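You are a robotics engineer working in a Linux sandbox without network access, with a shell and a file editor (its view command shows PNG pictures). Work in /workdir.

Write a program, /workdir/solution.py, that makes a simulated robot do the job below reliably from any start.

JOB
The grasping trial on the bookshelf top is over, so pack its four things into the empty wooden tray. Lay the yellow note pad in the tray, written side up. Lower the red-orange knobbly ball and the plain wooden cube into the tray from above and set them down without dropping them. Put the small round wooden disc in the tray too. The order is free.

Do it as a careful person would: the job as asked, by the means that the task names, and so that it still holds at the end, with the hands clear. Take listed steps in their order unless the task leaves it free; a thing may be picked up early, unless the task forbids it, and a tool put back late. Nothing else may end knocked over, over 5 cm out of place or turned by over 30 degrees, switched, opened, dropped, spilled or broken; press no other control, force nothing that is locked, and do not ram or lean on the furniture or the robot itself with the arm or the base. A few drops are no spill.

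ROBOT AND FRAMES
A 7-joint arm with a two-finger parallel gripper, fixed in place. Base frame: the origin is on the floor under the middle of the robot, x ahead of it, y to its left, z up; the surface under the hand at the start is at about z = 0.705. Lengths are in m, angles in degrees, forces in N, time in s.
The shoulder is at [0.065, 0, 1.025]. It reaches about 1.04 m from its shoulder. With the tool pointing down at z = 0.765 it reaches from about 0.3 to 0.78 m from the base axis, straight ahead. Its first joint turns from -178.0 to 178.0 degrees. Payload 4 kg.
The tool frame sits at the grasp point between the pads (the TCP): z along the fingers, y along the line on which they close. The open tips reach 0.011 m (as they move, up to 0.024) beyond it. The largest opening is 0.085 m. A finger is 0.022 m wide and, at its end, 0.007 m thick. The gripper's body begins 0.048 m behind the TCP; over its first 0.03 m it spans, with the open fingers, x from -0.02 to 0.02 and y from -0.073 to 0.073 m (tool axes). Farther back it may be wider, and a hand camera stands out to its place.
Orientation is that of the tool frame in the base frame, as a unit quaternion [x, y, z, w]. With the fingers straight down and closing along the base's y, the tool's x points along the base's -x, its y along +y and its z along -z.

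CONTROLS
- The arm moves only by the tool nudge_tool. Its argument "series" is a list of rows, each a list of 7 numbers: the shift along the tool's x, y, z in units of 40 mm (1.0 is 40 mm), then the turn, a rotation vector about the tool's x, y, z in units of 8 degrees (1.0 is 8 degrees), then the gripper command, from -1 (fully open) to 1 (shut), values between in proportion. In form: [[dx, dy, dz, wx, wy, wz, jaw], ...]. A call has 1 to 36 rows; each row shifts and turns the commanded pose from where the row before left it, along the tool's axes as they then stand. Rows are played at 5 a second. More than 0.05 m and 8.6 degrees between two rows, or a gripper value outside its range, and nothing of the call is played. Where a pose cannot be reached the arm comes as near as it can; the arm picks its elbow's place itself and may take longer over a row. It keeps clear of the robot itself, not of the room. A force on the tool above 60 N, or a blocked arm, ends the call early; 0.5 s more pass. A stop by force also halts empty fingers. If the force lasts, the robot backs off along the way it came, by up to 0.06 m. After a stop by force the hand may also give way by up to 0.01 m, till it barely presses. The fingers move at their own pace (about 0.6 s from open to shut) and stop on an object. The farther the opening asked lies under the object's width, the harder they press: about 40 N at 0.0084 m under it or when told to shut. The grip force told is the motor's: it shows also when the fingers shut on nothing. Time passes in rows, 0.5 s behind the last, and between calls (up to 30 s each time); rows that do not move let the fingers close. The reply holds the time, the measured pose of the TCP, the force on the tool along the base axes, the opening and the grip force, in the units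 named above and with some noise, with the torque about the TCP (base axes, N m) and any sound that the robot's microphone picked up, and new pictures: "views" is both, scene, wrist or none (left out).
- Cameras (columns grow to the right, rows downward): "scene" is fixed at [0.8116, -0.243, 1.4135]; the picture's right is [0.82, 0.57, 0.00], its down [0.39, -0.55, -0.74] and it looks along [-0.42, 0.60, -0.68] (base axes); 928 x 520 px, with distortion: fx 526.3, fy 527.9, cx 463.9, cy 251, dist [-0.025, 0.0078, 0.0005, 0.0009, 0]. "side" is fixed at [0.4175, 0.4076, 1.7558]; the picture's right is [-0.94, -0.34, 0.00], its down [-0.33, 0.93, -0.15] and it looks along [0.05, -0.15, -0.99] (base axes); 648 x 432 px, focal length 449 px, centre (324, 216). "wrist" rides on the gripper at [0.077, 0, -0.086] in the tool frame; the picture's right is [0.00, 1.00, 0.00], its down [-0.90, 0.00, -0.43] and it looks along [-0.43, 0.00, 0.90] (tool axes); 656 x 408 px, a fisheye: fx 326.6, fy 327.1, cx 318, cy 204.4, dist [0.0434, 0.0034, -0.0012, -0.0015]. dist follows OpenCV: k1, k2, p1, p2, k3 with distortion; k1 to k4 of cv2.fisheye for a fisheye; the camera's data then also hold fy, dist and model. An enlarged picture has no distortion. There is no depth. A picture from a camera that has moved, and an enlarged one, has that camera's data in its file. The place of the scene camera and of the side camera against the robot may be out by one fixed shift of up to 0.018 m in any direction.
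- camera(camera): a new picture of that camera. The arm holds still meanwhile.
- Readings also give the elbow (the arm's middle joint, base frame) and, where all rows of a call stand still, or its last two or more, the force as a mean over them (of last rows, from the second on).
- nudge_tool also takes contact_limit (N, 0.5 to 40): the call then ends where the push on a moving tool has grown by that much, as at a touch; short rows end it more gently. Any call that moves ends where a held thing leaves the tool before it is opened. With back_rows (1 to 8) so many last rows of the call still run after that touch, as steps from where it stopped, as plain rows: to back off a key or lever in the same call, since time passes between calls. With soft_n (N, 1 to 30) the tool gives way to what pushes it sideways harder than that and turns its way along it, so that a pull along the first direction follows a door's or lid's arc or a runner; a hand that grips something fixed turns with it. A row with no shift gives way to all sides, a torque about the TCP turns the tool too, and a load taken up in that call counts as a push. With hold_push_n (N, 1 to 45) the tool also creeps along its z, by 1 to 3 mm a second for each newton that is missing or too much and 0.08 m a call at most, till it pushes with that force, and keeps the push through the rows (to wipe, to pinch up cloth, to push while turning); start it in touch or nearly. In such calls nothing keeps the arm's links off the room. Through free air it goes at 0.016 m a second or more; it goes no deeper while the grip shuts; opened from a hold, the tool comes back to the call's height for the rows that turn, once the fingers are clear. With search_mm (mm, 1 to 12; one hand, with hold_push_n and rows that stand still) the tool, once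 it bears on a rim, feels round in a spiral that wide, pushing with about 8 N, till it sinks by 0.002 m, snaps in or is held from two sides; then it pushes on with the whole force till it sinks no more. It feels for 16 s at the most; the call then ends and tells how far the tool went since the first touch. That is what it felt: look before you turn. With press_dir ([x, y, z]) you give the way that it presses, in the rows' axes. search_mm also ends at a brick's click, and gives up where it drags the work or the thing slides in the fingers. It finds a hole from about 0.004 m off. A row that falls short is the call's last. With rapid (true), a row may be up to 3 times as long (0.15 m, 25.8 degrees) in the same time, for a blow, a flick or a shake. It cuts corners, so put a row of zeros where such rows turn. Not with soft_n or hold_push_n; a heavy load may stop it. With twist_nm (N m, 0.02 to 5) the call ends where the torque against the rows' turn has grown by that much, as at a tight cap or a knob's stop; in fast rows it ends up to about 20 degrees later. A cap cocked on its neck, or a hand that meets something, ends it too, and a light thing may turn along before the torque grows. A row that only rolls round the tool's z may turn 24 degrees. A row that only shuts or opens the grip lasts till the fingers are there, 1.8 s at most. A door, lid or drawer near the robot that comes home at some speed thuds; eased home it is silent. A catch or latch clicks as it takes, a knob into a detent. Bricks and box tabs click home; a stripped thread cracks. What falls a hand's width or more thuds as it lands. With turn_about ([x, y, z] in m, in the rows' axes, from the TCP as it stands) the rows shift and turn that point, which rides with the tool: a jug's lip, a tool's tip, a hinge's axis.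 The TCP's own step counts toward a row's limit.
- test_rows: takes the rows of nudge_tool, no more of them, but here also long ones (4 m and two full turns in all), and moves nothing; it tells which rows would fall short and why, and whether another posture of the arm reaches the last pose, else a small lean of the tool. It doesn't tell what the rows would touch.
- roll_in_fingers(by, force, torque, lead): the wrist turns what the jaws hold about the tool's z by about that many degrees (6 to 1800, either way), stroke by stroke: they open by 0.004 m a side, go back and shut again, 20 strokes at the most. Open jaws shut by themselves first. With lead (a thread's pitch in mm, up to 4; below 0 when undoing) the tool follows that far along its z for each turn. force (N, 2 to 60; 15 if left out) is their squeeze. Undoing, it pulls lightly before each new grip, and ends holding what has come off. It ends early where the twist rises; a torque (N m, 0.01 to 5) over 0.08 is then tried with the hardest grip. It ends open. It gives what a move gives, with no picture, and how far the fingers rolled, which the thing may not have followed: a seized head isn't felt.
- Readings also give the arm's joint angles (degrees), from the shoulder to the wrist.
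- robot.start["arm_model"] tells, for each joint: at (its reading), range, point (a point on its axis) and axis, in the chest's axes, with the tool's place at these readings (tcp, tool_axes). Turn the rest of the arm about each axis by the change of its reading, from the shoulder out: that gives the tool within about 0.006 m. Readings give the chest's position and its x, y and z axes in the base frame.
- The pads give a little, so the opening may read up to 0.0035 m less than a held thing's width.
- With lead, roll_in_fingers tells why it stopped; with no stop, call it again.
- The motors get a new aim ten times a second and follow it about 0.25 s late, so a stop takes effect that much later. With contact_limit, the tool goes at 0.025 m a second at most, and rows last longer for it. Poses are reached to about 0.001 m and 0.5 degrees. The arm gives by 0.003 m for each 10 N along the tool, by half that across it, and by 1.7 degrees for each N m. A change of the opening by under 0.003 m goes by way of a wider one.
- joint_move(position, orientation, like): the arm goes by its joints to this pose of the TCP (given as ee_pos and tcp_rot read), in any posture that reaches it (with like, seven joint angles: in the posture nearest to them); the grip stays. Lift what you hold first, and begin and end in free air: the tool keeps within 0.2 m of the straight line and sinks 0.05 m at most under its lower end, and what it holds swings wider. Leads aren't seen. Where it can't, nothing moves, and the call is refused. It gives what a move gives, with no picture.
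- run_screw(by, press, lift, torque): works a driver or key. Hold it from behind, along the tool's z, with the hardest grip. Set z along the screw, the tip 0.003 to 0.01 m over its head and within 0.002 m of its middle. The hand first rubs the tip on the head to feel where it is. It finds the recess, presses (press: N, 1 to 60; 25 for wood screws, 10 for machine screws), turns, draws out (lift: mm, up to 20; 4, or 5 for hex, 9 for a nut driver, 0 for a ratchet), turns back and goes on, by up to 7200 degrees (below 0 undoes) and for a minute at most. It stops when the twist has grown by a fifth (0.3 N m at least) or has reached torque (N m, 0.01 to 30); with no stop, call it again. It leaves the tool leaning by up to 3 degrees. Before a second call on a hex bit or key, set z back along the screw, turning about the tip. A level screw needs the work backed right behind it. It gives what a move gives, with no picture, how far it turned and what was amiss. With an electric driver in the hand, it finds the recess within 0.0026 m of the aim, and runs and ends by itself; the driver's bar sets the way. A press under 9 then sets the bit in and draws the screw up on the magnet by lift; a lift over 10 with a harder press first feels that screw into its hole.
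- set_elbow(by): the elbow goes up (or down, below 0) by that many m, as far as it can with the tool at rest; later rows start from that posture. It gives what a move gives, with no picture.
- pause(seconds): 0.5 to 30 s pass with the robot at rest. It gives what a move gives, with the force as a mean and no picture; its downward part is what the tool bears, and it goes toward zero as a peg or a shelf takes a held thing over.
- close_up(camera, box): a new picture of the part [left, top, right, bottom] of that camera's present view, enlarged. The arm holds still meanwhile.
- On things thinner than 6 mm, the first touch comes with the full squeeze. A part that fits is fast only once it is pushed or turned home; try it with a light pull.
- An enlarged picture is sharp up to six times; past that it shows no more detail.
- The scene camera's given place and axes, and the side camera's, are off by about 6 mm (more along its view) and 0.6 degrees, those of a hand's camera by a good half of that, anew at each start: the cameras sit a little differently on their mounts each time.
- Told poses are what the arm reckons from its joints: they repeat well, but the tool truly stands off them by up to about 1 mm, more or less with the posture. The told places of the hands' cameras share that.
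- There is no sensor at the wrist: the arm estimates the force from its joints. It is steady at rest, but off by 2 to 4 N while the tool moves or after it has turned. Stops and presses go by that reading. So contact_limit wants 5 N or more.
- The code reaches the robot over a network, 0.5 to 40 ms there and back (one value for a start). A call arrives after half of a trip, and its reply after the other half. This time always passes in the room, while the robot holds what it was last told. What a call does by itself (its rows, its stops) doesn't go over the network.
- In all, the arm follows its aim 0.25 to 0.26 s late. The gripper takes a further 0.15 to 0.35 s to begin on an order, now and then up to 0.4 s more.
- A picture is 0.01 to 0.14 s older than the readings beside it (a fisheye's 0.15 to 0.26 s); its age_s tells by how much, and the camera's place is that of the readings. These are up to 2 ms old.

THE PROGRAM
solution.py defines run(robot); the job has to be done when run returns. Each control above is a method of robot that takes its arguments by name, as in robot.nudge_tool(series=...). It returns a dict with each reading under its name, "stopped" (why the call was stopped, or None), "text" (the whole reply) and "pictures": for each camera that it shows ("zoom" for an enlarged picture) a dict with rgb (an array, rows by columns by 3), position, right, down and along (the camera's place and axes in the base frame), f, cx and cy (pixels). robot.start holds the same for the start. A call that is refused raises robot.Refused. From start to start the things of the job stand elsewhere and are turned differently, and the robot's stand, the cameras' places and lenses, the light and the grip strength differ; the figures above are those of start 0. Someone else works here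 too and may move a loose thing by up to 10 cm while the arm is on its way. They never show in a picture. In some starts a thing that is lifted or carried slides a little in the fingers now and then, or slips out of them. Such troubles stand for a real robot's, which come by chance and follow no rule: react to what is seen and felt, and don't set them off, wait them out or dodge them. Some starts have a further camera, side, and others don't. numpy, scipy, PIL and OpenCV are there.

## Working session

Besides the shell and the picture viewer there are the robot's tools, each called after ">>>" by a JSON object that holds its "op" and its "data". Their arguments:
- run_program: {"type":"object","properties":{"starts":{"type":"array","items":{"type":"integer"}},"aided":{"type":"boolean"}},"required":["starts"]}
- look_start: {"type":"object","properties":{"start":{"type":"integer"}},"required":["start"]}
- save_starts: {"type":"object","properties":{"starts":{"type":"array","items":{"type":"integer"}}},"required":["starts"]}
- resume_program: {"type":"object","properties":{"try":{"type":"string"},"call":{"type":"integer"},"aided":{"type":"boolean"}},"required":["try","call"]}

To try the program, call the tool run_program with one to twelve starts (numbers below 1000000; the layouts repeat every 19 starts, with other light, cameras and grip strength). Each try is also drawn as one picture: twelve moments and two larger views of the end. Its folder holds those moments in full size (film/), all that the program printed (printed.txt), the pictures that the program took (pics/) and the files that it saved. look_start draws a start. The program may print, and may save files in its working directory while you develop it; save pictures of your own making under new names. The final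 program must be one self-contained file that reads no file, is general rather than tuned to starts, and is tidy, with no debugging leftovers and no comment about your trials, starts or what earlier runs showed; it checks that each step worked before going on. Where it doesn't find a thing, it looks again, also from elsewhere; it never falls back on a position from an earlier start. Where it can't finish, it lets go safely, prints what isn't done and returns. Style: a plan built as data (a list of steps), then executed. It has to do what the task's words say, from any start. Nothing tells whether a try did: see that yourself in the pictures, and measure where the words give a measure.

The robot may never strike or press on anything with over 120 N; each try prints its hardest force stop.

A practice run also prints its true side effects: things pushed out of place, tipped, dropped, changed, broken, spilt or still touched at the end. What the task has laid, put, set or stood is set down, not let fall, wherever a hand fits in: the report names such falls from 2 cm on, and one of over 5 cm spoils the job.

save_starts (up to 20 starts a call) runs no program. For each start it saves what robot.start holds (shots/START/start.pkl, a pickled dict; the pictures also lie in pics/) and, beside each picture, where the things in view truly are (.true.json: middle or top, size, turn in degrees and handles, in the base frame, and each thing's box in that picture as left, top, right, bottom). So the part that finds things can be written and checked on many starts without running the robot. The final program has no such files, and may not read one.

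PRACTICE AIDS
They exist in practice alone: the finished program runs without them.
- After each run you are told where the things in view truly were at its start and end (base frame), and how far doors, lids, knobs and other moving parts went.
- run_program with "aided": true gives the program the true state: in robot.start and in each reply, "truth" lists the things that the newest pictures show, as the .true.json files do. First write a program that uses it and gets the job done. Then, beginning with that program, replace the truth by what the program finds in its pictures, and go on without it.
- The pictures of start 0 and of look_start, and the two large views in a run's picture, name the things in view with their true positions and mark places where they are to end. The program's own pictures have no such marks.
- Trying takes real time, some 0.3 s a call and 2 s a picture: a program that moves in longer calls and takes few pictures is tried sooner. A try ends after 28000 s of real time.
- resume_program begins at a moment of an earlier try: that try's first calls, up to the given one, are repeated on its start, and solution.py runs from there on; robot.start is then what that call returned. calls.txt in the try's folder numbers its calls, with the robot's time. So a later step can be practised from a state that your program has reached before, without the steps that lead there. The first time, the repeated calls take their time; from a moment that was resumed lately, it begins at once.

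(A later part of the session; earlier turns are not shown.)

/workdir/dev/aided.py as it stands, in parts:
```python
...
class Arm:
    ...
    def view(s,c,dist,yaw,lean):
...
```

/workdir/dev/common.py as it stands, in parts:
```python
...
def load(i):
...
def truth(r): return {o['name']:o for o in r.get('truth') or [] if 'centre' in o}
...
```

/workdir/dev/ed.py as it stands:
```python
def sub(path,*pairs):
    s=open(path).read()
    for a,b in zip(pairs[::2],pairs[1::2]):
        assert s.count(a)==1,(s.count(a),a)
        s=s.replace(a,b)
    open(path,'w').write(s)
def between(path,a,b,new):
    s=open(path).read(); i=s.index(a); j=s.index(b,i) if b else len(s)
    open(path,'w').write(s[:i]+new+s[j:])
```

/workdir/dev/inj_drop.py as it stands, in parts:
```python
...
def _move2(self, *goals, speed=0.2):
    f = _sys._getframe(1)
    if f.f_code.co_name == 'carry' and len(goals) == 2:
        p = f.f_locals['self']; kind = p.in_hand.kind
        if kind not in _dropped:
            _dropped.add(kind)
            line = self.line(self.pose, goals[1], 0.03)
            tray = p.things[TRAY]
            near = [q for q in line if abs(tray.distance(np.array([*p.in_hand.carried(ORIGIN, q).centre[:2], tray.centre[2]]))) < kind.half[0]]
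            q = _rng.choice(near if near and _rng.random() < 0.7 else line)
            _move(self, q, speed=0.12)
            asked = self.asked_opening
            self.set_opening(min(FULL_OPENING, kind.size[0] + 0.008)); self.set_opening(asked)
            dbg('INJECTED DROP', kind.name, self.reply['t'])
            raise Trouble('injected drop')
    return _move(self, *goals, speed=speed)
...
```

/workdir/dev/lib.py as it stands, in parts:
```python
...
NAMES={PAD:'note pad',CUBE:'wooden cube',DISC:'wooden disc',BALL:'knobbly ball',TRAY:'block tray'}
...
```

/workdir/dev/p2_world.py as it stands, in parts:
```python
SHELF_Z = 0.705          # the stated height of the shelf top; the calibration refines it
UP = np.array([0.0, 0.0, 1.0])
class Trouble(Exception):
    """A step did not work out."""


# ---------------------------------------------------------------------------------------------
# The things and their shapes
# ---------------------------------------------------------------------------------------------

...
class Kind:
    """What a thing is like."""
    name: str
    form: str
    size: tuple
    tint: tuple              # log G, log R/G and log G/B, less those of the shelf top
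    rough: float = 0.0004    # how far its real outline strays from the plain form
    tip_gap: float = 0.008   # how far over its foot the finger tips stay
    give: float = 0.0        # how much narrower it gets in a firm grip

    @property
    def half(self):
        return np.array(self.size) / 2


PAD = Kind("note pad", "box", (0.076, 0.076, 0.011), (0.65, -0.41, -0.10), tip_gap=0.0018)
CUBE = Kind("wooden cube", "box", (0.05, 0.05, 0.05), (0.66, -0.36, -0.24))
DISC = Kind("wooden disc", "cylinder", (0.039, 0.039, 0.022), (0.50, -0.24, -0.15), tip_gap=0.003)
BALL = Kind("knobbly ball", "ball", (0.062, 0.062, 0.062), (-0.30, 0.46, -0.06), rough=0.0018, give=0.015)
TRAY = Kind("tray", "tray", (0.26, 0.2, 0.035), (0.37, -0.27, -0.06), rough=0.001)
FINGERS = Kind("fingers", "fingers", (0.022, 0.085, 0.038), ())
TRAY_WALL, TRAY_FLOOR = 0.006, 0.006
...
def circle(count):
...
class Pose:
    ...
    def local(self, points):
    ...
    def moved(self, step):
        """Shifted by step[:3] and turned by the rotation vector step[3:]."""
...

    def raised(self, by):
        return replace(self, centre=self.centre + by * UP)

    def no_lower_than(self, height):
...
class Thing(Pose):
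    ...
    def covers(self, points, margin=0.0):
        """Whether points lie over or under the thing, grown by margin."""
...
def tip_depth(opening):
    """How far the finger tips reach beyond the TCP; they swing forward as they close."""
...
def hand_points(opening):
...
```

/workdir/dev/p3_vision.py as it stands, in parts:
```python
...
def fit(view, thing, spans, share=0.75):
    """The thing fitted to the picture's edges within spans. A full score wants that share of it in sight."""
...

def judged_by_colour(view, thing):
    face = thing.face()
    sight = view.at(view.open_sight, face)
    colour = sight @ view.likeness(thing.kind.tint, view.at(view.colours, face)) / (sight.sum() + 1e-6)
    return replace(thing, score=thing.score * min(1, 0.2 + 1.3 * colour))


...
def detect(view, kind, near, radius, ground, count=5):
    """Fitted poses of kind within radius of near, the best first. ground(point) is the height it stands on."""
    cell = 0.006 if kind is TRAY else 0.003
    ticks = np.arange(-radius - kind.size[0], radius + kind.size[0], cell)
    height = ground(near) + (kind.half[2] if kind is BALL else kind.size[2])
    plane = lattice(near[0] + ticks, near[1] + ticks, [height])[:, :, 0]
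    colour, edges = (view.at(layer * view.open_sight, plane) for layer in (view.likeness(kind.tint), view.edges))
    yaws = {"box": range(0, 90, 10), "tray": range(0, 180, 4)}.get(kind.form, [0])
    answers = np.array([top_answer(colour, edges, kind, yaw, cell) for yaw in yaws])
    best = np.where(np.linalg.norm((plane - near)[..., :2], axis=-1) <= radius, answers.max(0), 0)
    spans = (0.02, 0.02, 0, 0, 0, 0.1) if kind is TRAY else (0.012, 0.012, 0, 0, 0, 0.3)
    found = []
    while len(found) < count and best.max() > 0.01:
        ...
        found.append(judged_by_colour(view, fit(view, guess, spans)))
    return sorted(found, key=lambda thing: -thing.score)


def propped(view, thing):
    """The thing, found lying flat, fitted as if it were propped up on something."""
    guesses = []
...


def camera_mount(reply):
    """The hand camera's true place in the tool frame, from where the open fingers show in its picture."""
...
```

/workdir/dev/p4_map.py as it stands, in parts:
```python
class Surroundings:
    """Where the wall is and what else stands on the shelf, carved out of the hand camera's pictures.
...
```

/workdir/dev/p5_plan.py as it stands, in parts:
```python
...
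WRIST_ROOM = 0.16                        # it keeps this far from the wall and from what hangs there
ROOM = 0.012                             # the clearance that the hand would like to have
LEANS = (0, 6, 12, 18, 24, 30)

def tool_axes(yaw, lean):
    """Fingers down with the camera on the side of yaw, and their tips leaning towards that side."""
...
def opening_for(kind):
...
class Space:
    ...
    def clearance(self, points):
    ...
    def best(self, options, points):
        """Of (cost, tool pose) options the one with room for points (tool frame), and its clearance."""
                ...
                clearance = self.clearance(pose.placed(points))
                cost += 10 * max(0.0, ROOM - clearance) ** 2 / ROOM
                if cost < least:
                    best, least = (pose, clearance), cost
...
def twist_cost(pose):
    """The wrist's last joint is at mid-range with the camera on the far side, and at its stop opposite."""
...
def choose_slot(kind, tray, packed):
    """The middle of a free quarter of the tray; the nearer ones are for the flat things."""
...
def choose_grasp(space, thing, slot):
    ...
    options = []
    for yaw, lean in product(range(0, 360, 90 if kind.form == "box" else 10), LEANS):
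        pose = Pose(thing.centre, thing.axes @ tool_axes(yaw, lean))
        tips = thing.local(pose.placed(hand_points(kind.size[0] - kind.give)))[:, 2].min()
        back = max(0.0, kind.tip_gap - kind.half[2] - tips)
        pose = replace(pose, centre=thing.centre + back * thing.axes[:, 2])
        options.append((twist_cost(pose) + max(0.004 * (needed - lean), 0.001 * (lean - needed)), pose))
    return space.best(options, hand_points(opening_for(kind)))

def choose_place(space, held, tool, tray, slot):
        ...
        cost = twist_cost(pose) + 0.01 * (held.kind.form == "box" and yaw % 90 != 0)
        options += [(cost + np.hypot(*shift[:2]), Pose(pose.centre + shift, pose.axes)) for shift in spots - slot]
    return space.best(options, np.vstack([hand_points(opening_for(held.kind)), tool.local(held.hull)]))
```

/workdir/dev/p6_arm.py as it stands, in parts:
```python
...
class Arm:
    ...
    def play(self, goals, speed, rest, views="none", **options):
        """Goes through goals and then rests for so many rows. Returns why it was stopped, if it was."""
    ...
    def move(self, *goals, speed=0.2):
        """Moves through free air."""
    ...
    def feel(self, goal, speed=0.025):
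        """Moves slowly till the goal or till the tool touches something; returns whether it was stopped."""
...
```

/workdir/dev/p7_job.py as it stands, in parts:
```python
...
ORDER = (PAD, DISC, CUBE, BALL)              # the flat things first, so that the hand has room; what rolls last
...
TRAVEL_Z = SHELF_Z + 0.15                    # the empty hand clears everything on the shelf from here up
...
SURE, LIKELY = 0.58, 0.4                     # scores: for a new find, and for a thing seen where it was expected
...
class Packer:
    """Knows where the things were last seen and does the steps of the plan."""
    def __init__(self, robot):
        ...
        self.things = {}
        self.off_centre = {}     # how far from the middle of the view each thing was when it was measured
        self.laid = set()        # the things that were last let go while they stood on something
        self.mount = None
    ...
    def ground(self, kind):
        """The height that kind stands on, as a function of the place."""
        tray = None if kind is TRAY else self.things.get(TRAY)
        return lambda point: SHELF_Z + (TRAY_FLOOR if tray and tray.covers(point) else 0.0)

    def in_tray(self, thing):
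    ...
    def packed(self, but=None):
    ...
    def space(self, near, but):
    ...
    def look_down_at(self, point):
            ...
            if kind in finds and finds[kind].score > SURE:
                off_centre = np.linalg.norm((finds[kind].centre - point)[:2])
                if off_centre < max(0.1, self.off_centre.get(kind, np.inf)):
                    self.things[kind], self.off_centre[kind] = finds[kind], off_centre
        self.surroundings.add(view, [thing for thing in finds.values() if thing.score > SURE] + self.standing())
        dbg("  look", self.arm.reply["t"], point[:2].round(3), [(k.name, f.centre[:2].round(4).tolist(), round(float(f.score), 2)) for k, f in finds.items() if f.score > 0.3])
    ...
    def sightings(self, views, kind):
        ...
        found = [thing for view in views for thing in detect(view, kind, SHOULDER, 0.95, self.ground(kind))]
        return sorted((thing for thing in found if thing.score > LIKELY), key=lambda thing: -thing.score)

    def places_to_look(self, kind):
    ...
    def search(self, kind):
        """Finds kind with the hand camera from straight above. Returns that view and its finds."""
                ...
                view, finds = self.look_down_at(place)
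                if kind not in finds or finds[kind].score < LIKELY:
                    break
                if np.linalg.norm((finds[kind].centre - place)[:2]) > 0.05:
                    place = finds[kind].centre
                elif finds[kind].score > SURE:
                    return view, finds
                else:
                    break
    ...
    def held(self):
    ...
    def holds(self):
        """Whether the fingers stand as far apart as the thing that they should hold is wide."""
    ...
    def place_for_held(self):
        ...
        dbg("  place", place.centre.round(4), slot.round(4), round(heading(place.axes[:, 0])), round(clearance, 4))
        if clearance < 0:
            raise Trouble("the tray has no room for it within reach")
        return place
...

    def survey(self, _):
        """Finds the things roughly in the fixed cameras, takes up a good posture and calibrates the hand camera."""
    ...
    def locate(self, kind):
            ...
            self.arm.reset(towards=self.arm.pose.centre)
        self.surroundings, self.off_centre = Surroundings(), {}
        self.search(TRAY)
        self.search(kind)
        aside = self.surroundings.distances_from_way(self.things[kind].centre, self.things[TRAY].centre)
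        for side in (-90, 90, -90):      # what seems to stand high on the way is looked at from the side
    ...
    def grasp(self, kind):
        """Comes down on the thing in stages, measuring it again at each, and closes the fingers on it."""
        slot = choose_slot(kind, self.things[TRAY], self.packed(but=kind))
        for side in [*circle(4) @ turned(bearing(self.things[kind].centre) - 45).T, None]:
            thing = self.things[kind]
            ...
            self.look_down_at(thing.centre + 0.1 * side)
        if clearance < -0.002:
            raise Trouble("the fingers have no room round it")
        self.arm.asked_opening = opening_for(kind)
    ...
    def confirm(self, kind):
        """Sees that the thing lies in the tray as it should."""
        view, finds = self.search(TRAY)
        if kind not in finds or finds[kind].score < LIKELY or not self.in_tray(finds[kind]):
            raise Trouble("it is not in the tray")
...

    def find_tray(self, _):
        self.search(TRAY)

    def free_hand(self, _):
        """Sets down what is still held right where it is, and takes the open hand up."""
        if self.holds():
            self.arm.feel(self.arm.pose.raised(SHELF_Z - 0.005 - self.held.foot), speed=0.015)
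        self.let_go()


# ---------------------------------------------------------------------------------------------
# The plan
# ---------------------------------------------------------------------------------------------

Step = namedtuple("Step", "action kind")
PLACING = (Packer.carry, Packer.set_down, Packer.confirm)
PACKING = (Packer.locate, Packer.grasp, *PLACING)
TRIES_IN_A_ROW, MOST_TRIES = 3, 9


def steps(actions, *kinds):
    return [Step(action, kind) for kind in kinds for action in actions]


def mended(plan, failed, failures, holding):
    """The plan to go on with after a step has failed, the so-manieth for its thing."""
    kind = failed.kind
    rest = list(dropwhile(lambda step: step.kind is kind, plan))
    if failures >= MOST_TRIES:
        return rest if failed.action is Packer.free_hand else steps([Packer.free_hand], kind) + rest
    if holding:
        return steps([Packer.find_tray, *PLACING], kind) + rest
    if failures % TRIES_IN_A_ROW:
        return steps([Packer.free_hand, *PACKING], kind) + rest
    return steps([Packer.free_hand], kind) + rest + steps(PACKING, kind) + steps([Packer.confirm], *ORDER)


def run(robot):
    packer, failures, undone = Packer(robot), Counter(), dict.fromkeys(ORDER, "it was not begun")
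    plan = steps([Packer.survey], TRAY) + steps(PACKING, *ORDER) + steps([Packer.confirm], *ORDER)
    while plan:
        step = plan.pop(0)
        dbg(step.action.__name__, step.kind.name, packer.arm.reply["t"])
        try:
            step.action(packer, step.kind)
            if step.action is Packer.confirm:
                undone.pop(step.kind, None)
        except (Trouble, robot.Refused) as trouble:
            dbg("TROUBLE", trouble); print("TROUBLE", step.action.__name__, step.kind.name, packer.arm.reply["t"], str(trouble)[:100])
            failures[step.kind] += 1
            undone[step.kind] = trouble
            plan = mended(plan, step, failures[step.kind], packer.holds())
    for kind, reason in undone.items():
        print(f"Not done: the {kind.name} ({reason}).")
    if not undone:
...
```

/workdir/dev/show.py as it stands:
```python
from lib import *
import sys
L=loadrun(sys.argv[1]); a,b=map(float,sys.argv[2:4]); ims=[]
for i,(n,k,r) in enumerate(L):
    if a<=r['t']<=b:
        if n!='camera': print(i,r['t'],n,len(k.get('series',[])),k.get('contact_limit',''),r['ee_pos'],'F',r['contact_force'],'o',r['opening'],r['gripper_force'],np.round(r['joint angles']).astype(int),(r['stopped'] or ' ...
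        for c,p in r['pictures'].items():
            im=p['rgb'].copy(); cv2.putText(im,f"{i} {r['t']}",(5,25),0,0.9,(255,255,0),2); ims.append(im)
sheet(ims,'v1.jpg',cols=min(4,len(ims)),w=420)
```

```bash
cd /workdir/dev; python3 - <<'EOF'
from ed import *
sub('p2_world.py','''    """A step did not work out."""
''','''    """A step did not work out."""


class Awkward(Trouble):
    """A thing cannot be grasped as it lies."""
''',
'''    tint: tuple              # log G, log R/G and log G/B, less those of the shelf top
    rough: float = 0.0004    # how far its real outline strays from the plain form
    tip_gap: float = 0.008   # how far over its foot the finger tips stay
    give: float = 0.0        # how much narrower it gets in a firm grip
''','''    tint: tuple = ()         # log G, log R/G and log G/B, less those of the shelf top
    tip_gaps: tuple = ()     # how far over its foot the finger tips may stay, the best first
    rough: float = 0.0004    # how far its real outline strays from the plain form
    give: float = 0.0        # how much narrower it gets in a firm grip
''',
'(0.65, -0.41, -0.10), tip_gap=0.0018)','(0.65, -0.41, -0.10), (0.0018,))',
'(0.66, -0.36, -0.24))','(0.66, -0.36, -0.24), (0.008, 0.02, 0.033))',
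'(0.50, -0.24, -0.15), tip_gap=0.003)','(0.50, -0.24, -0.15), (0.003,))',
'(-0.30, 0.46, -0.06), rough','(-0.30, 0.46, -0.06), (0.008, 0.016), rough',
'(0.022, 0.085, 0.038), ())','(0.022, 0.085, 0.038))',
'''    def raised(self, by):
        return replace(self, centre=self.centre + by * UP)
''','''    def shifted(self, by):
        return replace(self, centre=self.centre + by)

    def raised(self, by):
        return self.shifted(by * UP)
''')
between('p3_vision.py','def propped(','def camera_mount','''def as_it_lies(view, flat):
    """A thing that was fitted lying flat, or the same propped up on something where that fits clearly better."""
    if flat.kind.form not in ("box", "cylinder") or flat.score > 0.9:
        return flat
    guesses = []
    for tilt, axis in product((0.45, 0.85), circle(8)):
        guess, sight = flat.moved(np.r_[0, 0, 0, tilt * axis]), view.eye - flat.centre
        guess = guess.shifted(sight * (flat.foot - guess.foot) / sight[2])
        guesses.append(fit(view, guess, (0.015, 0.015, 0, 0, 0, 0.3)))
    propped = ranked(judged_by_colour(view, fit(view, guess, (0.004, 0.004, 0.008, 0.25, 0.25, 0.1)))
                     for guess in ranked(guesses)[:4])[0]
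    better = propped.score > max(0.7, flat.score + 0.08) and propped.centre[2] > flat.centre[2] + 0.004
    return propped if better else flat


''')
sub('p3_vision.py','''    return sorted(found, key=lambda thing: -thing.score)
''','''    return ranked(found)
''','''def judged_by_colour(view, thing):''','''def ranked(things):
    return sorted(things, key=lambda thing: -thing.score)


def judged_by_colour(view, thing):''')
sub('p5_plan.py','''ROOM = 0.012                             # the clearance that the hand would like to have
''','''ROOM, LEAST_ROOM = 0.012, 0.0015         # the clearance that the hand would like to have, and that it needs
''','''    for yaw, lean in product(range(0, 360, 90 if kind.form == "box" else 10), LEANS):
''','''    for yaw, lean, gap in product(range(0, 360, 90 if kind.form == "box" else 10), LEANS, kind.tip_gaps):
''','''        back = max(0.0, kind.tip_gap - kind.half[2] - tips)
        pose = replace(pose, centre=thing.centre + back * thing.axes[:, 2])
        options.append((twist_cost(pose) + max(0.004 * (needed - lean), 0.001 * (lean - needed)), pose))
''','''        cost = twist_cost(pose) + max(0.004 * (needed - lean), 0.001 * (lean - needed)) + 2 * gap
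        options.append((cost, pose.raised(max(0.0, gap - kind.half[2] - tips))))
''','''Pose(pose.centre + shift, pose.axes)) for shift in spots - slot]
    return space.best(options, np.vstack([hand_points(opening_for(held.kind)), tool.local(held.hull)]))
''','''pose.shifted(shift)) for shift in spots - slot]
    return space.best(options, np.vstack([hand_points(opening_for(held.kind)), tool.local(held.hull)]))


def choose_stroke(space, thing):
    """A tool pose with the shut finger tips on the thing's top, and the shift that draws it into the open."""
    stroke = max(0.035 * circle(16), key=lambda way: sum(space.clearance(thing.hull + part * way) for part in (0.5, 1)))
    spot = thing.centre + UP * thing.kind.half[2] - stroke / 4
    options = []
    for yaw, lean in product(range(0, 360, 30), LEANS):
        axes = tool_axes(yaw, lean)
        pose = Pose(spot - tip_depth(0.0) * axes[:, 2], axes)
        options.append((twist_cost(pose) + 0.001 * lean, pose))
    return space.best(options, hand_points(0.0))[0], stroke
''','''                cost += 10 * max(0.0, ROOM - clearance) ** 2 / ROOM
''','''                cost += 10 * max(0.0, ROOM - clearance) ** 2 / ROOM + (clearance < LEAST_ROOM)
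''')
sub('p7_job.py','''        self.off_centre = {}     # how far from the middle of the view each thing was when it was measured
''','''        self.trust = {}          # how good a view each thing was measured in
''','''        tray = None if kind is TRAY else self.things.get(TRAY)
        return lambda point: SHELF_Z + (TRAY_FLOOR if tray and tray.covers(point) else 0.0)
''','''        layers = [(self.things[other], thickness) for other, thickness in ((TRAY, TRAY_FLOOR), (PAD, PAD.size[2]))
                  if other in self.things and other.size[0] > kind.size[0]]
        return lambda point: SHELF_Z + sum(thickness for layer, thickness in layers if layer.covers(point))
''','''                off_centre = np.linalg.norm((finds[kind].centre - point)[:2])
                if off_centre < max(0.1, self.off_centre.get(kind, np.inf)):
                    self.things[kind], self.off_centre[kind] = finds[kind], off_centre
''','''                trust = finds[kind].score - 2 * np.linalg.norm((finds[kind].centre - point)[:2])
                if trust > self.trust.get(kind, 0):
                    self.things[kind], self.trust[kind] = finds[kind], trust
''','''        return sorted((thing for thing in found if thing.score > LIKELY), key=lambda thing: -thing.score)
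''','''        return ranked(thing for thing in found if thing.score > LIKELY)
''','''                if kind not in finds or finds[kind].score < LIKELY:
                    break
                if np.linalg.norm((finds[kind].centre - place)[:2]) > 0.05:
                    place = finds[kind].centre
                elif finds[kind].score > SURE:
                    return view, finds
''','''                thing = kind in finds and as_it_lies(view, finds[kind])
                if not thing or thing.score < LIKELY:
                    break
                if np.linalg.norm((thing.centre - place)[:2]) > 0.05:
                    place = thing.centre
                elif thing.score > SURE:
                    self.things[kind], self.trust[kind] = thing, 1.0
                    return view, finds
''','''        if clearance < 0:
''','''        if clearance < LEAST_ROOM:
''','''        self.surroundings, self.off_centre = Surroundings(), {}
        self.search(TRAY)
        self.search(kind)
''','''        self.surroundings = Surroundings()
        self.find_tray(kind)
        self.search(kind)
''','''        slot = choose_slot(kind, self.things[TRAY], self.packed(but=kind))
        for side''','''        if self.things[kind].tilt > 1:
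            raise Awkward("it does not lie flat")
        slot = choose_slot(kind, self.things[TRAY], self.packed(but=kind))
        for side''','''        if clearance < -0.002:
            raise Trouble("the fingers have no room round it")''','''        if clearance < LEAST_ROOM:
            raise Awkward("the fingers have no room round it")''',
'''        view, finds = self.search(TRAY)
''','''        view, finds = self.find_tray(kind)
''','''    def find_tray(self, _):
        self.search(TRAY)
''','''    def find_tray(self, _):
        """Measures the tray and what is in it anew."""
        self.trust = {}
        return self.search(TRAY)

    def draw_clear(self, kind):
        """Rests the shut finger tips lightly on the thing and draws it away from what it lies against."""
        thing = self.things[kind]
        pose, stroke = choose_stroke(self.space(thing.centre, kind), thing)
        dbg("  stroke", pose.centre.round(4), stroke.round(3), round(thing.tilt))
        self.arm.asked_opening = 0.0
        self.arm.move(pose.no_lower_than(TRAVEL_Z), pose.raised(0.05))
        if self.arm.feel(pose.raised(-0.03), speed=0.015):
            self.arm.play([self.arm.pose.shifted(stroke)], 0.01, rest=0, hold_push_n=6)
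''')
between('p7_job.py','Step = namedtuple',None,'''Step = namedtuple("Step", "action kind")
PLACING = (Packer.carry, Packer.set_down, Packer.confirm)
PACKING = (Packer.locate, Packer.grasp, *PLACING)
ROUNDS, TRIES_A_ROUND = 3, 4


def steps(actions, *kinds):
    return [Step(action, kind) for kind in kinds for action in actions]


def remedy(trouble, failures, holding):
    """The actions that follow a failed step, the so-manieth for its thing in this round."""
    if failures > TRIES_A_ROUND:
        return []
    if failures == TRIES_A_ROUND:
        return [Packer.free_hand]
    if holding:
        return [Packer.find_tray, *PLACING]
    if isinstance(trouble, Awkward):
        return [Packer.draw_clear, Packer.free_hand, *PACKING]
    return [Packer.free_hand, *PACKING]


def execute(plan, packer):
    """Does the steps, mending the plan where one fails. Returns the things that are not done, and why."""
    failures, undone = Counter(), {}
    while plan:
        (action, kind), *plan = plan
        dbg(action.__name__, kind and kind.name, packer.arm.reply["t"])
        try:
            action(packer, kind)
            if action is Packer.confirm:
                undone.pop(kind, None)
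        except (Trouble, packer.robot.Refused) as trouble:
            dbg("TROUBLE", trouble); print(action.__name__[:4], kind.name[-4:], int(packer.arm.reply["t"]), str(trouble)[-22:], end="; ")
            failures[kind] += 1
            undone[kind] = trouble
            rest = list(dropwhile(lambda step: step.kind is kind, plan))
            plan = steps(remedy(trouble, failures[kind], packer.holds()), kind) + rest
    return undone


def run(robot):
    packer, undone = Packer(robot), ORDER
    packer.survey()
    for _ in range(ROUNDS):
        undone = execute(steps(PACKING, *undone) + steps([Packer.confirm], *ORDER), packer)
        if not undone:
            print("All four things are in the tray.")
            return
    for kind, trouble in undone.items():
        print(f"Not done: the {kind.name} ({trouble}).")
''')
sub('p7_job.py','def survey(self, _):','def survey(self):')
EOF
sed -i "s/_rng.random() < 0.7/kind is not BALL and _rng.random() < 0.8/; s/'injected drop'/'DROP'/" inj_drop.py; ./build.sh inj_drop.py
```

```text
(no output)
```

>>> {"op": "run_program", "data": {"starts": [200,202,203,204,205,206], "aided": true}}

```text
start 200: the program ran to its end; ended at 485 s after 269 calls; force stops 0; side effects: none; picture: runs/013_start200/film.png
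truly, at the start (base frame, m): note pad middle [0.558, 0.009, 0.71], turned -125.0 degrees; block tray top [0.35, 0.593, 0.71], turned 126.0 degrees; knobbly ball middle [0.207, 0.46, 0.736]; wooden cube middle [0.228, 0.351, 0.73], turned -36.0 degrees; wooden disc middle [0.399, 0.25, 0.716], turned 134.0 degrees; block tray middle [0.35, 0.593, 0.722], turned 126.0 degrees; square peg middle [0.099, 0.679, 0.742], turned -55.0 degrees; square peg middle [0.021, 0.714, 0.742], turned -25.0 degrees; book middle [0.246, 0.426, 0.633], turned -44.0 degrees; book middle [0.248, 0.428, 0.6], turned -45.0 degrees
truly, at the end (base frame, m): note pad middle [0.394, 0.42, 0.727], turned -54.0 degrees; block tray top [0.35, 0.593, 0.71], turned 126.0 degrees; knobbly ball middle [0.35, 0.662, 0.742]; wooden cube middle [0.422, 0.575, 0.736], turned -45.0 degrees; wooden disc middle [0.283, 0.613, 0.722], turned -51.0 degrees; block tray middle [0.35, 0.593, 0.722], turned 126.0 degrees; book middle [0.246, 0.426, 0.633], turned -44.0 degrees; square peg middle [0.099, 0.679, 0.742], turned -55.0 degrees; book middle [0.248, 0.428, 0.6], turned -45.0 degrees; book middle [0.241, 0.424, 0.573], turned -45.0 degrees; book middle [0.244, 0.425, 0.556], turned -44.0 degrees; square peg middle [0.021, 0.714, 0.742], turned -25.0 degrees; book middle [0.237, 0.42, 0.533], turned -45.0 degrees; marker cap middle [0.601, 0.567, 1.217], turned 45.0 degrees; book middle [0.235, 0.417, 0.505], turned -44.0 degrees; power adapter middle [0.625, 0.296, 0.716], turned -19.0 degrees
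truly, parts that move: joystick turns from -20 (shut) to 20 (open) degrees: -0 at the start, -0 to -0 on the way, -0 at the end; controller power button slides from 0 (shut) to 2 (open) mm: -0 at the start, -0 to -0 on the way, -0 at the end; controller auto button slides from 0 (shut) to 2 (open) mm: -0 at the start, -0 to -0 on the way, -0 at the end; controller zero button slides from 0 (shut) to 2 (open) mm: -0 at the start, -0 to -0 on the way, -0 at the end; supply power button slides from 0 (shut) to 2 (open) mm: -0 at the start, -0 to -0 on the way, -0 at the end
carr  pad 47 DROP; gras  pad 54 it does not lie flat; gras  pad 74 it does not lie flat; gras  pad 95 it does not lie flat; carr disc 128 DROP; gras disc 135 it does not lie flat; carr cube 216 DROP; carr ball 275 DROP; conf  pad 317 it is not in the tray; gras  pad 330 it does not lie flat; gras  pad 352 it does not lie flat; gras  pad 374 it does not lie flat; gras  pad 395 it does not lie flat; gras  pad 412 it does not lie flat; gras  pad 432 it does not lie flat; gras  pad 453 it does not lie flat; gras  pad 474 it does not lie flat; Not done: the note pad (it does not lie flat).
cpu 95.8

start 202: the program ran to its end; ended at 884 s after 557 calls; force stops 0; side effects: cylinder was dropped, not set down; wooden disc was let fall 6 cm into its place; picture: runs/013_start202/film.png
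truly, at the start (base frame, m): note pad middle [0.629, 0.012, 0.71], turned 65.0 degrees; block tray top [0.433, 0.538, 0.71], turned -53.0 degrees; knobbly ball middle [0.277, 0.46, 0.736]; wooden cube middle [0.414, 0.22, 0.73], turned 102.0 degrees; wooden disc middle [0.363, 0.383, 0.716], turned -22.0 degrees; block tray middle [0.433, 0.538, 0.722], turned -53.0 degrees; axis sketch middle [0.516, 0.159, 0.705], its own corners [[0.43, 0.172, 0.705], [0.531, 0.073, 0.705], [0.602, 0.147, 0.705], [0.501, 0.245, 0.705]], 100% lying open; joystick middle [0.765, -0.074, 0.793], turned to -0.0 degrees (shut -20.0, open 20.0); barrel plug middle [0.678, 0.101, 0.71], turned -94.0 degrees; adapter lead middle [0.683, 0.172, 0.71]; controller power button middle [0.792, -0.003, 0.751], slid to -0.0 (shut 0.0, open 0.002); controller auto button middle [0.808, -0.015, 0.751], slid to -0.0 (shut 0.0, open 0.002); joystick controller middle [0.788, -0.042, 0.734], turned -36.0 degrees; controller zero button middle [0.824, -0.026, 0.751], slid to -0.0 (shut 0.0, open 0.002)
truly, at the end (base frame, m): note pad middle [0.433, 0.471, 0.716], turned 128.0 degrees; block tray top [0.434, 0.534, 0.71], turned -52.0 degrees; knobbly ball middle [0.428, 0.604, 0.742]; wooden cube middle [0.503, 0.516, 0.736], turned 128.0 degrees; wooden disc middle [0.345, 0.434, 0.724], turned -52.0 degrees; block tray middle [0.434, 0.534, 0.722], turned -52.0 degrees; square peg middle [0.058, 0.567, 0.742], turned -55.0 degrees; power adapter middle [0.696, 0.296, 0.716], turned -19.0 degrees; axis sketch middle [0.516, 0.159, 0.705], its own corners [[0.43, 0.172, 0.705], [0.531, 0.073, 0.705], [0.602, 0.147, 0.705], [0.501, 0.245, 0.705]], 100% lying open; book middle [0.306, 0.417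, 0.505], turned -44.0 degrees; board marker middle [0.537, 0.719, 1.217], turned 45.0 degrees; marker cap middle [0.672, 0.567, 1.217], turned 45.0 degrees; book middle [0.308, 0.419, 0.484], turned -45.0 degrees; marker cap middle [0.496, 0.76, 1.217], turned 45.0 degrees; board marker middle [0.668, 0.604, 1.217], turned -135.0 degrees; book middle [0.503, 0.222, 0.568], turned -50.0 degrees
truly, parts that move: joystick turns from -20 (shut) to 20 (open) degrees: -0 at the start, -0 to -0 on the way, -0 at the end; controller power button slides from 0 (shut) to 2 (open) mm: -0 at the start, -0 to -0 on the way, -0 at the end; controller auto button slides from 0 (shut) to 2 (open) mm: -0 at the start, -0 to -0 on the way, -0 at the end; controller zero button slides from 0 (shut) to 2 (open) mm: -0 at the start, -0 to -0 on the way, -0 at the end; supply power button slides from 0 (shut) to 2 (open) mm: -0 at the start, -0 to -0 on the way, -0 at the end
carr  pad 48 DROP; gras  pad 54 it does not lie flat; carr disc 124 DROP; loca disc 182  is nowhere to be seen; loca disc 239  is nowhere to be seen; loca disc 297  is nowhere to be seen; carr cube 329 DROP; set_ cube 349 wn on the tray's floor; find cube 351 the arm fell short; carr ball 407 DROP; conf disc 455 it is not in the tray; loca disc 512  is nowhere to be seen; loca disc 569  is nowhere to be seen; loca disc 619  is nowhere to be seen; loca disc 668  is nowhere to be seen; conf disc 675 it is not in the tray; loca disc 725  is nowhere to be seen; loca disc 774  is nowhere to be seen; loca disc 823  is nowhere to be seen; loca disc 872  is nowhere to be seen; conf disc 878 it is not in the tray; Not done: the wooden disc (it is not in the tray).
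cpu 252.1

start 203: the program ran to its end; ended at 1341 s after 737 calls; force stops 0; side effects: block tray was pushed out of place; picture: runs/013_start203/film.png
truly, at the start (base frame, m): note pad middle [0.641, 0.068, 0.71], turned 164.0 degrees; block tray top [0.42, 0.649, 0.71], turned 43.0 degrees; knobbly ball middle [0.277, 0.531, 0.736]; wooden cube middle [0.31, 0.436, 0.73], turned -85.0 degrees; wooden disc middle [0.393, 0.338, 0.716], turned -79.0 degrees; block tray middle [0.42, 0.649, 0.722], turned 43.0 degrees; square peg middle [0.047, 0.759, 0.742], turned -55.0 degrees; square peg middle [-0.031, 0.794, 0.742], turned -25.0 degrees
truly, at the end (base frame, m): note pad middle [0.58, 0.772, 0.716], turned -45.0 degrees; block tray top [0.493, 0.737, 0.71], turned 45.0 degrees; knobbly ball middle [0.474, 0.756, 0.742]; wooden cube middle [0.547, 0.767, 0.747], turned -135.0 degrees; wooden disc middle [0.335, 0.5, 0.724], turned -56.0 degrees; block tray middle [0.493, 0.737, 0.722], turned 45.0 degrees; power adapter cord middle [0.727, 0.584, 0.584]; power adapter middle [0.696, 0.367, 0.716], turned -19.0 degrees; power adapter plug middle [0.721, 0.676, 0.56], turned -45.0 degrees; book middle [0.308, 0.489, 0.484], turned -45.0 degrees; square peg middle [0.047, 0.759, 0.742], turned -55.0 degrees; board marker middle [0.668, 0.675, 1.217], turned -135.0 degrees; marker cap middle [0.672, 0.638, 1.217], turned 45.0 degrees
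truly, parts that move: joystick turns from -20 (shut) to 20 (open) degrees: -0 at the start, -0 to -0 on the way, -0 at the end; controller power button slides from 0 (shut) to 2 (open) mm: -0 at the start, -0 to -0 on the way, -0 at the end; controller auto button slides from 0 (shut) to 2 (open) mm: -0 at the start, -0 to -0 on the way, -0 at the end; controller zero button slides from 0 (shut) to 2 (open) mm: -0 at the start, -0 to -0 on the way, -0 at the end; supply power button slides from 0 (shut) to 2 (open) mm: -0 at the start, -0 to -0 on the way, -0 at the end; kitchen scale tare button slides from 0 (shut) to 2 (open) mm: -0 at the start, -0 to -0 on the way, -0 at the end
carr  pad 47 DROP; gras  pad 54 it does not lie flat; carr disc 134 DROP; gras disc 141 it does not lie flat; loca disc 215  is nowhere to be seen; loca disc 271  is nowhere to be seen; carr cube 302 DROP; set_ cube 314 wn on the tray's floor; set_ cube 327 the tray has moved; set_ cube 343 the tray has moved; carr ball 379 DROP; conf  pad 421 it is not in the tray; loca  pad 468  is nowhere to be seen; conf disc 474 it is not in the tray; loca disc 529  is nowhere to be seen; loca disc 578  is nowhere to be seen; loca disc 624  is nowhere to be seen; loca disc 670  is nowhere to be seen; loca  pad 741  is nowhere to be seen; loca  pad 815  is nowhere to be seen; gras  pad 856 it does not lie flat; gras  pad 926 it does not lie flat; conf disc 932 it is not in the tray; loca disc 981  is nowhere to be seen; loca disc 1028  is nowhere to be seen; loca disc 1074  is nowhere to be seen; loca disc 1122  is nowhere to be seen; gras  pad 1138 it does not lie flat; gras  pad 1210 it does not lie flat; gras  pad 1275 it does not lie flat; gras  pad 1330 it does not lie flat; conf disc 1336 it is not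 in the tray; Not done: the wooden disc (it is not in the tray).
Not done: the note pad (it does not lie flat).
cpu 363.2

start 204: the program ran to its end; ended at 309 s after 205 calls; force stops 0; side effects: none; picture: runs/013_start204/film.png
truly, at the start (base frame, m): note pad middle [0.619, -0.033, 0.71], turned -159.0 degrees; block tray top [0.373, 0.587, 0.71], turned 45.0 degrees; knobbly ball middle [0.242, 0.425, 0.736]; wooden cube middle [0.175, 0.448, 0.73], turned -104.0 degrees; wooden disc middle [0.425, 0.325, 0.716], turned 171.0 degrees; block tray middle [0.373, 0.587, 0.722], turned 45.0 degrees; square peg middle [0.027, 0.536, 0.742], turned -55.0 degrees; square peg middle [-0.051, 0.571, 0.742], turned -25.0 degrees; board marker middle [0.502, 0.683, 1.217], turned 45.0 degrees
truly, at the end (base frame, m): note pad middle [0.364, 0.523, 0.716], turned -46.0 degrees; block tray top [0.373, 0.587, 0.71], turned 45.0 degrees; knobbly ball middle [0.384, 0.654, 0.742]; wooden cube middle [0.446, 0.594, 0.736], turned 140.0 degrees; wooden disc middle [0.302, 0.579, 0.722], turned -122.0 degrees; block tray middle [0.373, 0.587, 0.722], turned 45.0 degrees; square peg middle [0.027, 0.536, 0.742], turned -55.0 degrees; board marker middle [0.502, 0.683, 1.217], turned 45.0 degrees; marker cap middle [0.461, 0.724, 1.217], turned 45.0 degrees; board marker middle [0.633, 0.569, 1.217], turned -135.0 degrees; square peg middle [-0.051, 0.571, 0.742], turned -25.0 degrees; marker cap middle [0.637, 0.531, 1.217], turned 45.0 degrees
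truly, parts that move: joystick turns from -20 (shut) to 20 (open) degrees: -0 at the start, -0 to -0 on the way, -0 at the end; controller power button slides from 0 (shut) to 2 (open) mm: -0 at the start, -0 to -0 on the way, -0 at the end; controller auto button slides from 0 (shut) to 2 (open) mm: -0 at the start, -0 to -0 on the way, -0 at the end; controller zero button slides from 0 (shut) to 2 (open) mm: -0 at the start, -0 to -0 on the way, -0 at the end; supply power button slides from 0 (shut) to 2 (open) mm: -0 at the start, -0 to -0 on the way, -0 at the end
carr  pad 46 DROP; gras  pad 53 it does not lie flat; carr disc 126 DROP; carr cube 189 DROP; carr ball 251 DROP; All four things are in the tray.
cpu 59.6

start 205: the program ran to its end; ended at 326 s after 217 calls; force stops 0; side effects: none; picture: runs/013_start205/film.png
truly, at the start (base frame, m): note pad middle [0.611, 0.023, 0.71], turned 42.0 degrees; block tray top [0.464, 0.602, 0.71], turned 119.0 degrees; knobbly ball middle [0.277, 0.46, 0.736]; wooden cube middle [0.306, 0.329, 0.73], turned 109.0 degrees; wooden disc middle [0.527, 0.345, 0.716], turned -54.0 degrees; block tray middle [0.464, 0.602, 0.722], turned 119.0 degrees; square peg middle [0.139, 0.596, 0.742], turned -55.0 degrees; square peg middle [0.061, 0.631, 0.742], turned -25.0 degrees
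truly, at the end (base frame, m): note pad middle [0.455, 0.538, 0.716], turned -61.0 degrees; block tray top [0.464, 0.602, 0.71], turned 119.0 degrees; knobbly ball middle [0.469, 0.671, 0.742]; wooden cube middle [0.526, 0.572, 0.736], turned 29.0 degrees; wooden disc middle [0.395, 0.646, 0.722], turned 2.0 degrees; block tray middle [0.464, 0.602, 0.722], turned 119.0 degrees; square peg middle [0.139, 0.596, 0.742], turned -55.0 degrees; book middle [0.319, 0.428, 0.6], turned -45.0 degrees; book middle [0.312, 0.424, 0.573], turned -45.0 degrees; book middle [0.315, 0.425, 0.556], turned -44.0 degrees; book middle [0.308, 0.42, 0.533], turned -45.0 degrees; square peg middle [0.061, 0.631, 0.742], turned -25.0 degrees; power adapter middle [0.696, 0.296, 0.716], turned -19.0 degrees; book middle [0.306, 0.417, 0.505], turned -44.0 degrees; marker cap middle [0.672, 0.567, 1.217], turned 45.0 degrees; axis sketch middle [0.516, 0.159, 0.705], its own corners [[0.43, 0.172, 0.705], [0.531, 0.073, 0.705], [0.602, 0.147, 0.705], [0.501, 0.245, 0.705]], 100% lying open
truly, parts that move: joystick turns from -20 (shut) to 20 (open) degrees: -0 at the start, -0 to -0 on the way, -0 at the end; controller power button slides from 0 (shut) to 2 (open) mm: -0 at the start, -0 to -0 on the way, -0 at the end; controller auto button slides from 0 (shut) to 2 (open) mm: -0 at the start, -0 to -0 on the way, -0 at the end; controller zero button slides from 0 (shut) to 2 (open) mm: -0 at the start, -0 to -0 on the way, -0 at the end; supply power button slides from 0 (shut) to 2 (open) mm: -0 at the start, -0 to -0 on the way, -0 at the end
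carr  pad 46 DROP; gras  pad 53 it does not lie flat; carr disc 141 DROP; carr cube 216 DROP; carr ball 281 DROP; All four things are in the tray.
cpu 60.9

start 206: the program ran to its end; ended at 465 s after 271 calls; force stops 0; side effects: none; picture: runs/013_start206/film.png
truly, at the start (base frame, m): note pad middle [0.593, -0.022, 0.71], turned 162.0 degrees; block tray top [0.424, 0.54, 0.71], turned -57.0 degrees; knobbly ball middle [0.242, 0.425, 0.736]; wooden cube middle [0.305, 0.342, 0.73], turned 123.0 degrees; wooden disc middle [0.375, 0.289, 0.716], turned -129.0 degrees; block tray middle [0.424, 0.54, 0.722], turned -57.0 degrees; axis sketch middle [0.481, 0.124, 0.705], its own corners [[0.394, 0.137, 0.705], [0.496, 0.038, 0.705], [0.567, 0.111, 0.705], [0.466, 0.21, 0.705]], 100% lying open; power adapter middle [0.661, 0.26, 0.716], turned -19.0 degrees; book middle [0.284, 0.393, 0.6], turned -45.0 degrees; marker cap middle [0.637, 0.531, 1.217], turned 45.0 degrees; adapter lead middle [0.647, 0.137, 0.71]; board marker middle [0.678, 0.49, 1.217], turned 45.0 degrees; book middle [0.483, 0.193, 0.588], turned -40.0 degrees; board marker middle [0.633, 0.569, 1.217], turned -135.0 degrees; marker cap middle [0.669, 0.533, 1.217], turned -135.0 degrees; book middle [0.276, 0.388, 0.573], turned -45.0 degrees
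truly, at the end (base frame, m): note pad middle [0.467, 0.372, 0.728], turned -147.0 degrees; block tray top [0.424, 0.54, 0.71], turned -57.0 degrees; knobbly ball middle [0.427, 0.609, 0.742]; wooden cube middle [0.494, 0.516, 0.736], turned 123.0 degrees; wooden disc middle [0.356, 0.563, 0.722], turned -61.0 degrees; block tray middle [0.424, 0.54, 0.722], turned -57.0 degrees; book middle [0.284, 0.393, 0.6], turned -45.0 degrees; book middle [0.276, 0.388, 0.573], turned -45.0 degrees; book middle [0.279, 0.39, 0.556], turned -45.0 degrees; board marker middle [0.502, 0.683, 1.217], turned 45.0 degrees; book middle [0.273, 0.385, 0.533], turned -46.0 degrees; power adapter middle [0.661, 0.26, 0.716], turned -19.0 degrees; square peg middle [0.045, 0.62, 0.742], turned -55.0 degrees; marker cap middle [0.637, 0.531, 1.217], turned 45.0 degrees; board marker middle [0.633, 0.569, 1.217], turned -135.0 degrees; book middle [0.271, 0.381, 0.505], turned -44.0 degrees
truly, parts that move: joystick turns from -20 (shut) to 20 (open) degrees: -0 at the start, -0 to -0 on the way, -0 at the end; controller power button slides from 0 (shut) to 2 (open) mm: -0 at the start, -0 to -0 on the way, -0 at the end; controller auto button slides from 0 (shut) to 2 (open) mm: -0 at the start, -0 to -0 on the way, -0 at the end; controller zero button slides from 0 (shut) to 2 (open) mm: -0 at the start, -0 to -0 on the way, -0 at the end; supply power button slides from 0 (shut) to 2 (open) mm: -0 at the start, -0 to -0 on the way, -0 at the end
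carr  pad 45 DROP; gras  pad 52 it does not lie flat; gras  pad 71 it does not lie flat; gras  pad 91 it does not lie flat; carr disc 119 DROP; gras disc 131 it does not lie flat; carr cube 200 DROP; carr ball 260 DROP; conf  pad 297 it is not in the tray; gras  pad 314 it does not lie flat; gras  pad 334 it does not lie flat; gras  pad 353 it does not lie flat; gras  pad 372 it does not lie flat; gras  pad 388 it does not lie flat; gras  pad 410 it does not lie flat; gras  pad 432 it does not lie flat; gras  pad 454 it does not lie flat; Not done: the note pad (it does not lie flat).
cpu 95.1
```

```bash
cd /workdir/dev; cat > t_drag.py <<'EOF'
from lib import *
for d in sys.argv[1:]:
    L=pickle.load(open(d+'/log.pkl','rb')); cur={}; pend=None; n0=0
    kinds=[l.split()[2] for l in open(d+'/dbg.txt') if l.startswith('draw_clear')]; times=[float(l.split()[-1]) for l in open(d+'/dbg.txt') if l.startswith('draw_clear')]
    T={}
    for i,(n,k,r) in enumerate(L):
        prev=cur; cur={**cur,**r}
        if k.get('hold_push_n'):
            name=[x for x in NAMES.values() if x.endswith([kk for kk,t in zip(kinds,times) if t<cur['t']][-1])][0]
            pend=(name,T[name],T['block tray'],np.array(cur['ee_pos'])-prev['ee_pos'],cur['contact_force'],cur['t'],cur['stopped'])
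        if r['pictures']:
            T={**T,**truth(r)}
            if pend and n0<6:
                a,b=pend[1],T[pend[0]]; n0+=1
                print(d[-3:],pend[5],pend[0][-4:],'tilt',a.get('tilt'),b.get('tilt'),'moved',((np.array(b['centre'])-a['centre'])*1000).round(),'tray',((np.array(T['block tray']['centre'])-pend[2]['centre'])*1000).round(),'hand',(pend[3]*1000).round(),'F',pend[4],(pend[6] or '')[:40])
            pend=None
EOF
python3 t_drag.py ../runs/013_start20?; grep -n -B12 'fell short' ../runs/013_start202/dbg.txt | cut -c1-200;  python3 show.py ../runs/013_start202 343 352 | cut -c1-220; cp v1.jpg v2.jpg; python3 show.py ../runs/013_start202 125 135 >/dev/null; cp v1.jpg v3.jpg;  python3 show.py ../runs/013_start203 308 330 >/dev/null; cat > cat.py <<'EOF'
import cv2,numpy as np,sys
I=[cv2.imread(f) for f in sys.argv[1:]]; w=max(i.shape[1] for i in I)
cv2.imwrite('v1.jpg',np.vstack([np.pad(x,((0,0),(0,w-x.shape[1]),(0,0))) for x in I]))
EOF
python3 cat.py v3.jpg v2.jpg v1.jpg
```

```text
200 67.0  pad tilt 33 32 moved [ 1. -1.  0.] tray [0. 0. 0.] hand [ 25. -25. -22.] F [-0.5, 0.7, 0.9] 
200 87.5  pad tilt 32 32 moved [0. 0. 0.] tray [0. 0. 0.] hand [ 25. -25. -22.] F [0.0, -0.7, 3.8] 
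200 147.3 disc tilt 90 180 moved [16. 15. -8.] tray [0. 0. 0.] hand [26. 26.  3.] F [-1.6, -0.1, 4.8] 
200 344.3  pad tilt 31 28 moved [ 4. -3. -1.] tray [0. 0. 0.] hand [ 25. -25. -18.] F [-1.8, 1.0, 3.9] 
200 366.2  pad tilt 28 28 moved [1. 0. 0.] tray [0. 0. 0.] hand [ 25. -25. -19.] F [0.0, 2.3, 2.1] 
200 387.7  pad tilt 28 28 moved [ 0. -1.  0.] tray [0. 0. 0.] hand [ 25. -25. -18.] F [-1.4, 0.6, 0.2] 
203 68.3  pad tilt 23 0 moved [  0. 113. -15.] tray [-4. 13.  0.] hand [-10.  31.   0.] F [4.2, -4.2, 5.8] 
203 154.0 disc tilt 43 90 moved [-17.  -7.  -2.] tray [1. 1. 0.] hand [-34. -12.  -2.] F [-0.7, -1.4, 2.1] 
203 1151.8  pad tilt 0 0 moved [0. 0. 0.] tray [0. 0. 0.] hand [-30. -12.  -0.] F [1.2, 2.2, 5.6] 
204 65.4  pad tilt 23 0 moved [ 16.  -6. -19.] tray [0. 0. 0.] hand [ 30. -11. -25.] F [-3.1, 0.5, 5.0] 
205 67.1  pad tilt 40 0 moved [ 65. -88. -24.] tray [0. 0. 0.] hand [ 19. -17. -31.] F [-2.5, -0.7, 5.3] 
206 64.7  pad tilt 34 34 moved [ 1. -1.  0.] tray [0. 0. 0.] hand [ 13. -31. -22.] F [-0.7, 1.9, 1.3] 
206 84.3  pad tilt 34 33 moved [ 0.  0. -1.] tray [0. 0. 0.] hand [ 15. -32. -23.] F [-0.3, 0.8, 2.4] 
206 144.3 disc tilt 0 0 moved [ 25.  14. -29.] tray [0. 0. 0.] hand [ 32.  12. -19.] F [0.1, -0.4, 0.2] 
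206 326.8  pad tilt 33 33 moved [ 0. -1.  0.] tray [0. 0. 0.] hand [ 12. -33. -22.] F [0.3, 1.1, 1.6] 
206 346.4  pad tilt 33 32 moved [1. 0. 0.] tray [0. 0. 0.] hand [ 13. -33. -22.] F [-0.5, 0.0, 2.2] 
206 365.8  pad tilt 32 32 moved [ 1. -1.  0.] tray [0. 0. 0.] hand [ 12. -32. -21.] F [-1.5, 0.9, 1.2] 
155-  hold 336.4 [-9.7 -1.8  8.2] 39.2 0.56 0.56 0.0499 0.0029
156-  place [0.4963 0.5199 0.7352] [0.4997 0.5154 0.7225] -173 0.007
157-set_down wooden cube 343.5
158-  hold 343.5 [-18.9   0.1  25.1] 0.9 0.57 0.81 0.0499 0.0377
159-  tray 0.98
160-  place [0.5184 0.528  0.7603] [0.4997 0.5154 0.7225] 37 0.0186
161-  hold 348.1 [-19.7   0.1  25. ] 1.0 0.86 0.86 0.0499 0.0008
162-  tray 0.96
163-  hold 349.7 [-19.5  -0.   25. ] 1.1 0.86 0.86 0.0499 0.0007
164-  down False 0.0214 [-0.013  -0.008   0.0214]
165-TROUBLE it did not come down on the tray's floor
166-find_tray wooden cube 349.7
167:TROUBLE the arm fell short
203 343.5 nudge_tool 26  [0.4967, 0.5204, 0.7844] F [-2.0, 5.1, 0.4] o 0.0499 41.4 [64 55  2 83 58 33 76] 
205 347.2 nudge_tool 26  [0.5058, 0.5222, 0.784] F [-1.5, 2.3, -1.9] o 0.0499 41.8 [ 57  85  -2   2  20 102  61] 
206 348.1 nudge_tool 15 6 [0.5056, 0.5215, 0.7831] F [0.9, 0.4, -2.7] o 0.0499 42.4 [ 56  86  -3   1  19 103  58] 
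208 349.7 nudge_tool 19 6 [0.5054, 0.52, 0.7817] F [-0.8, -2.0, -1.2] o 0.0499 41.9 [ 56  85  -2   2  16 103  54] 
210 351.4 nudge_tool 15  [0.5035, 0.5196, 0.8181] F [-1.7, -0.9, 1.3] o 0.0499 41.5 [ 56  82   1   2  14 105  55] 
```

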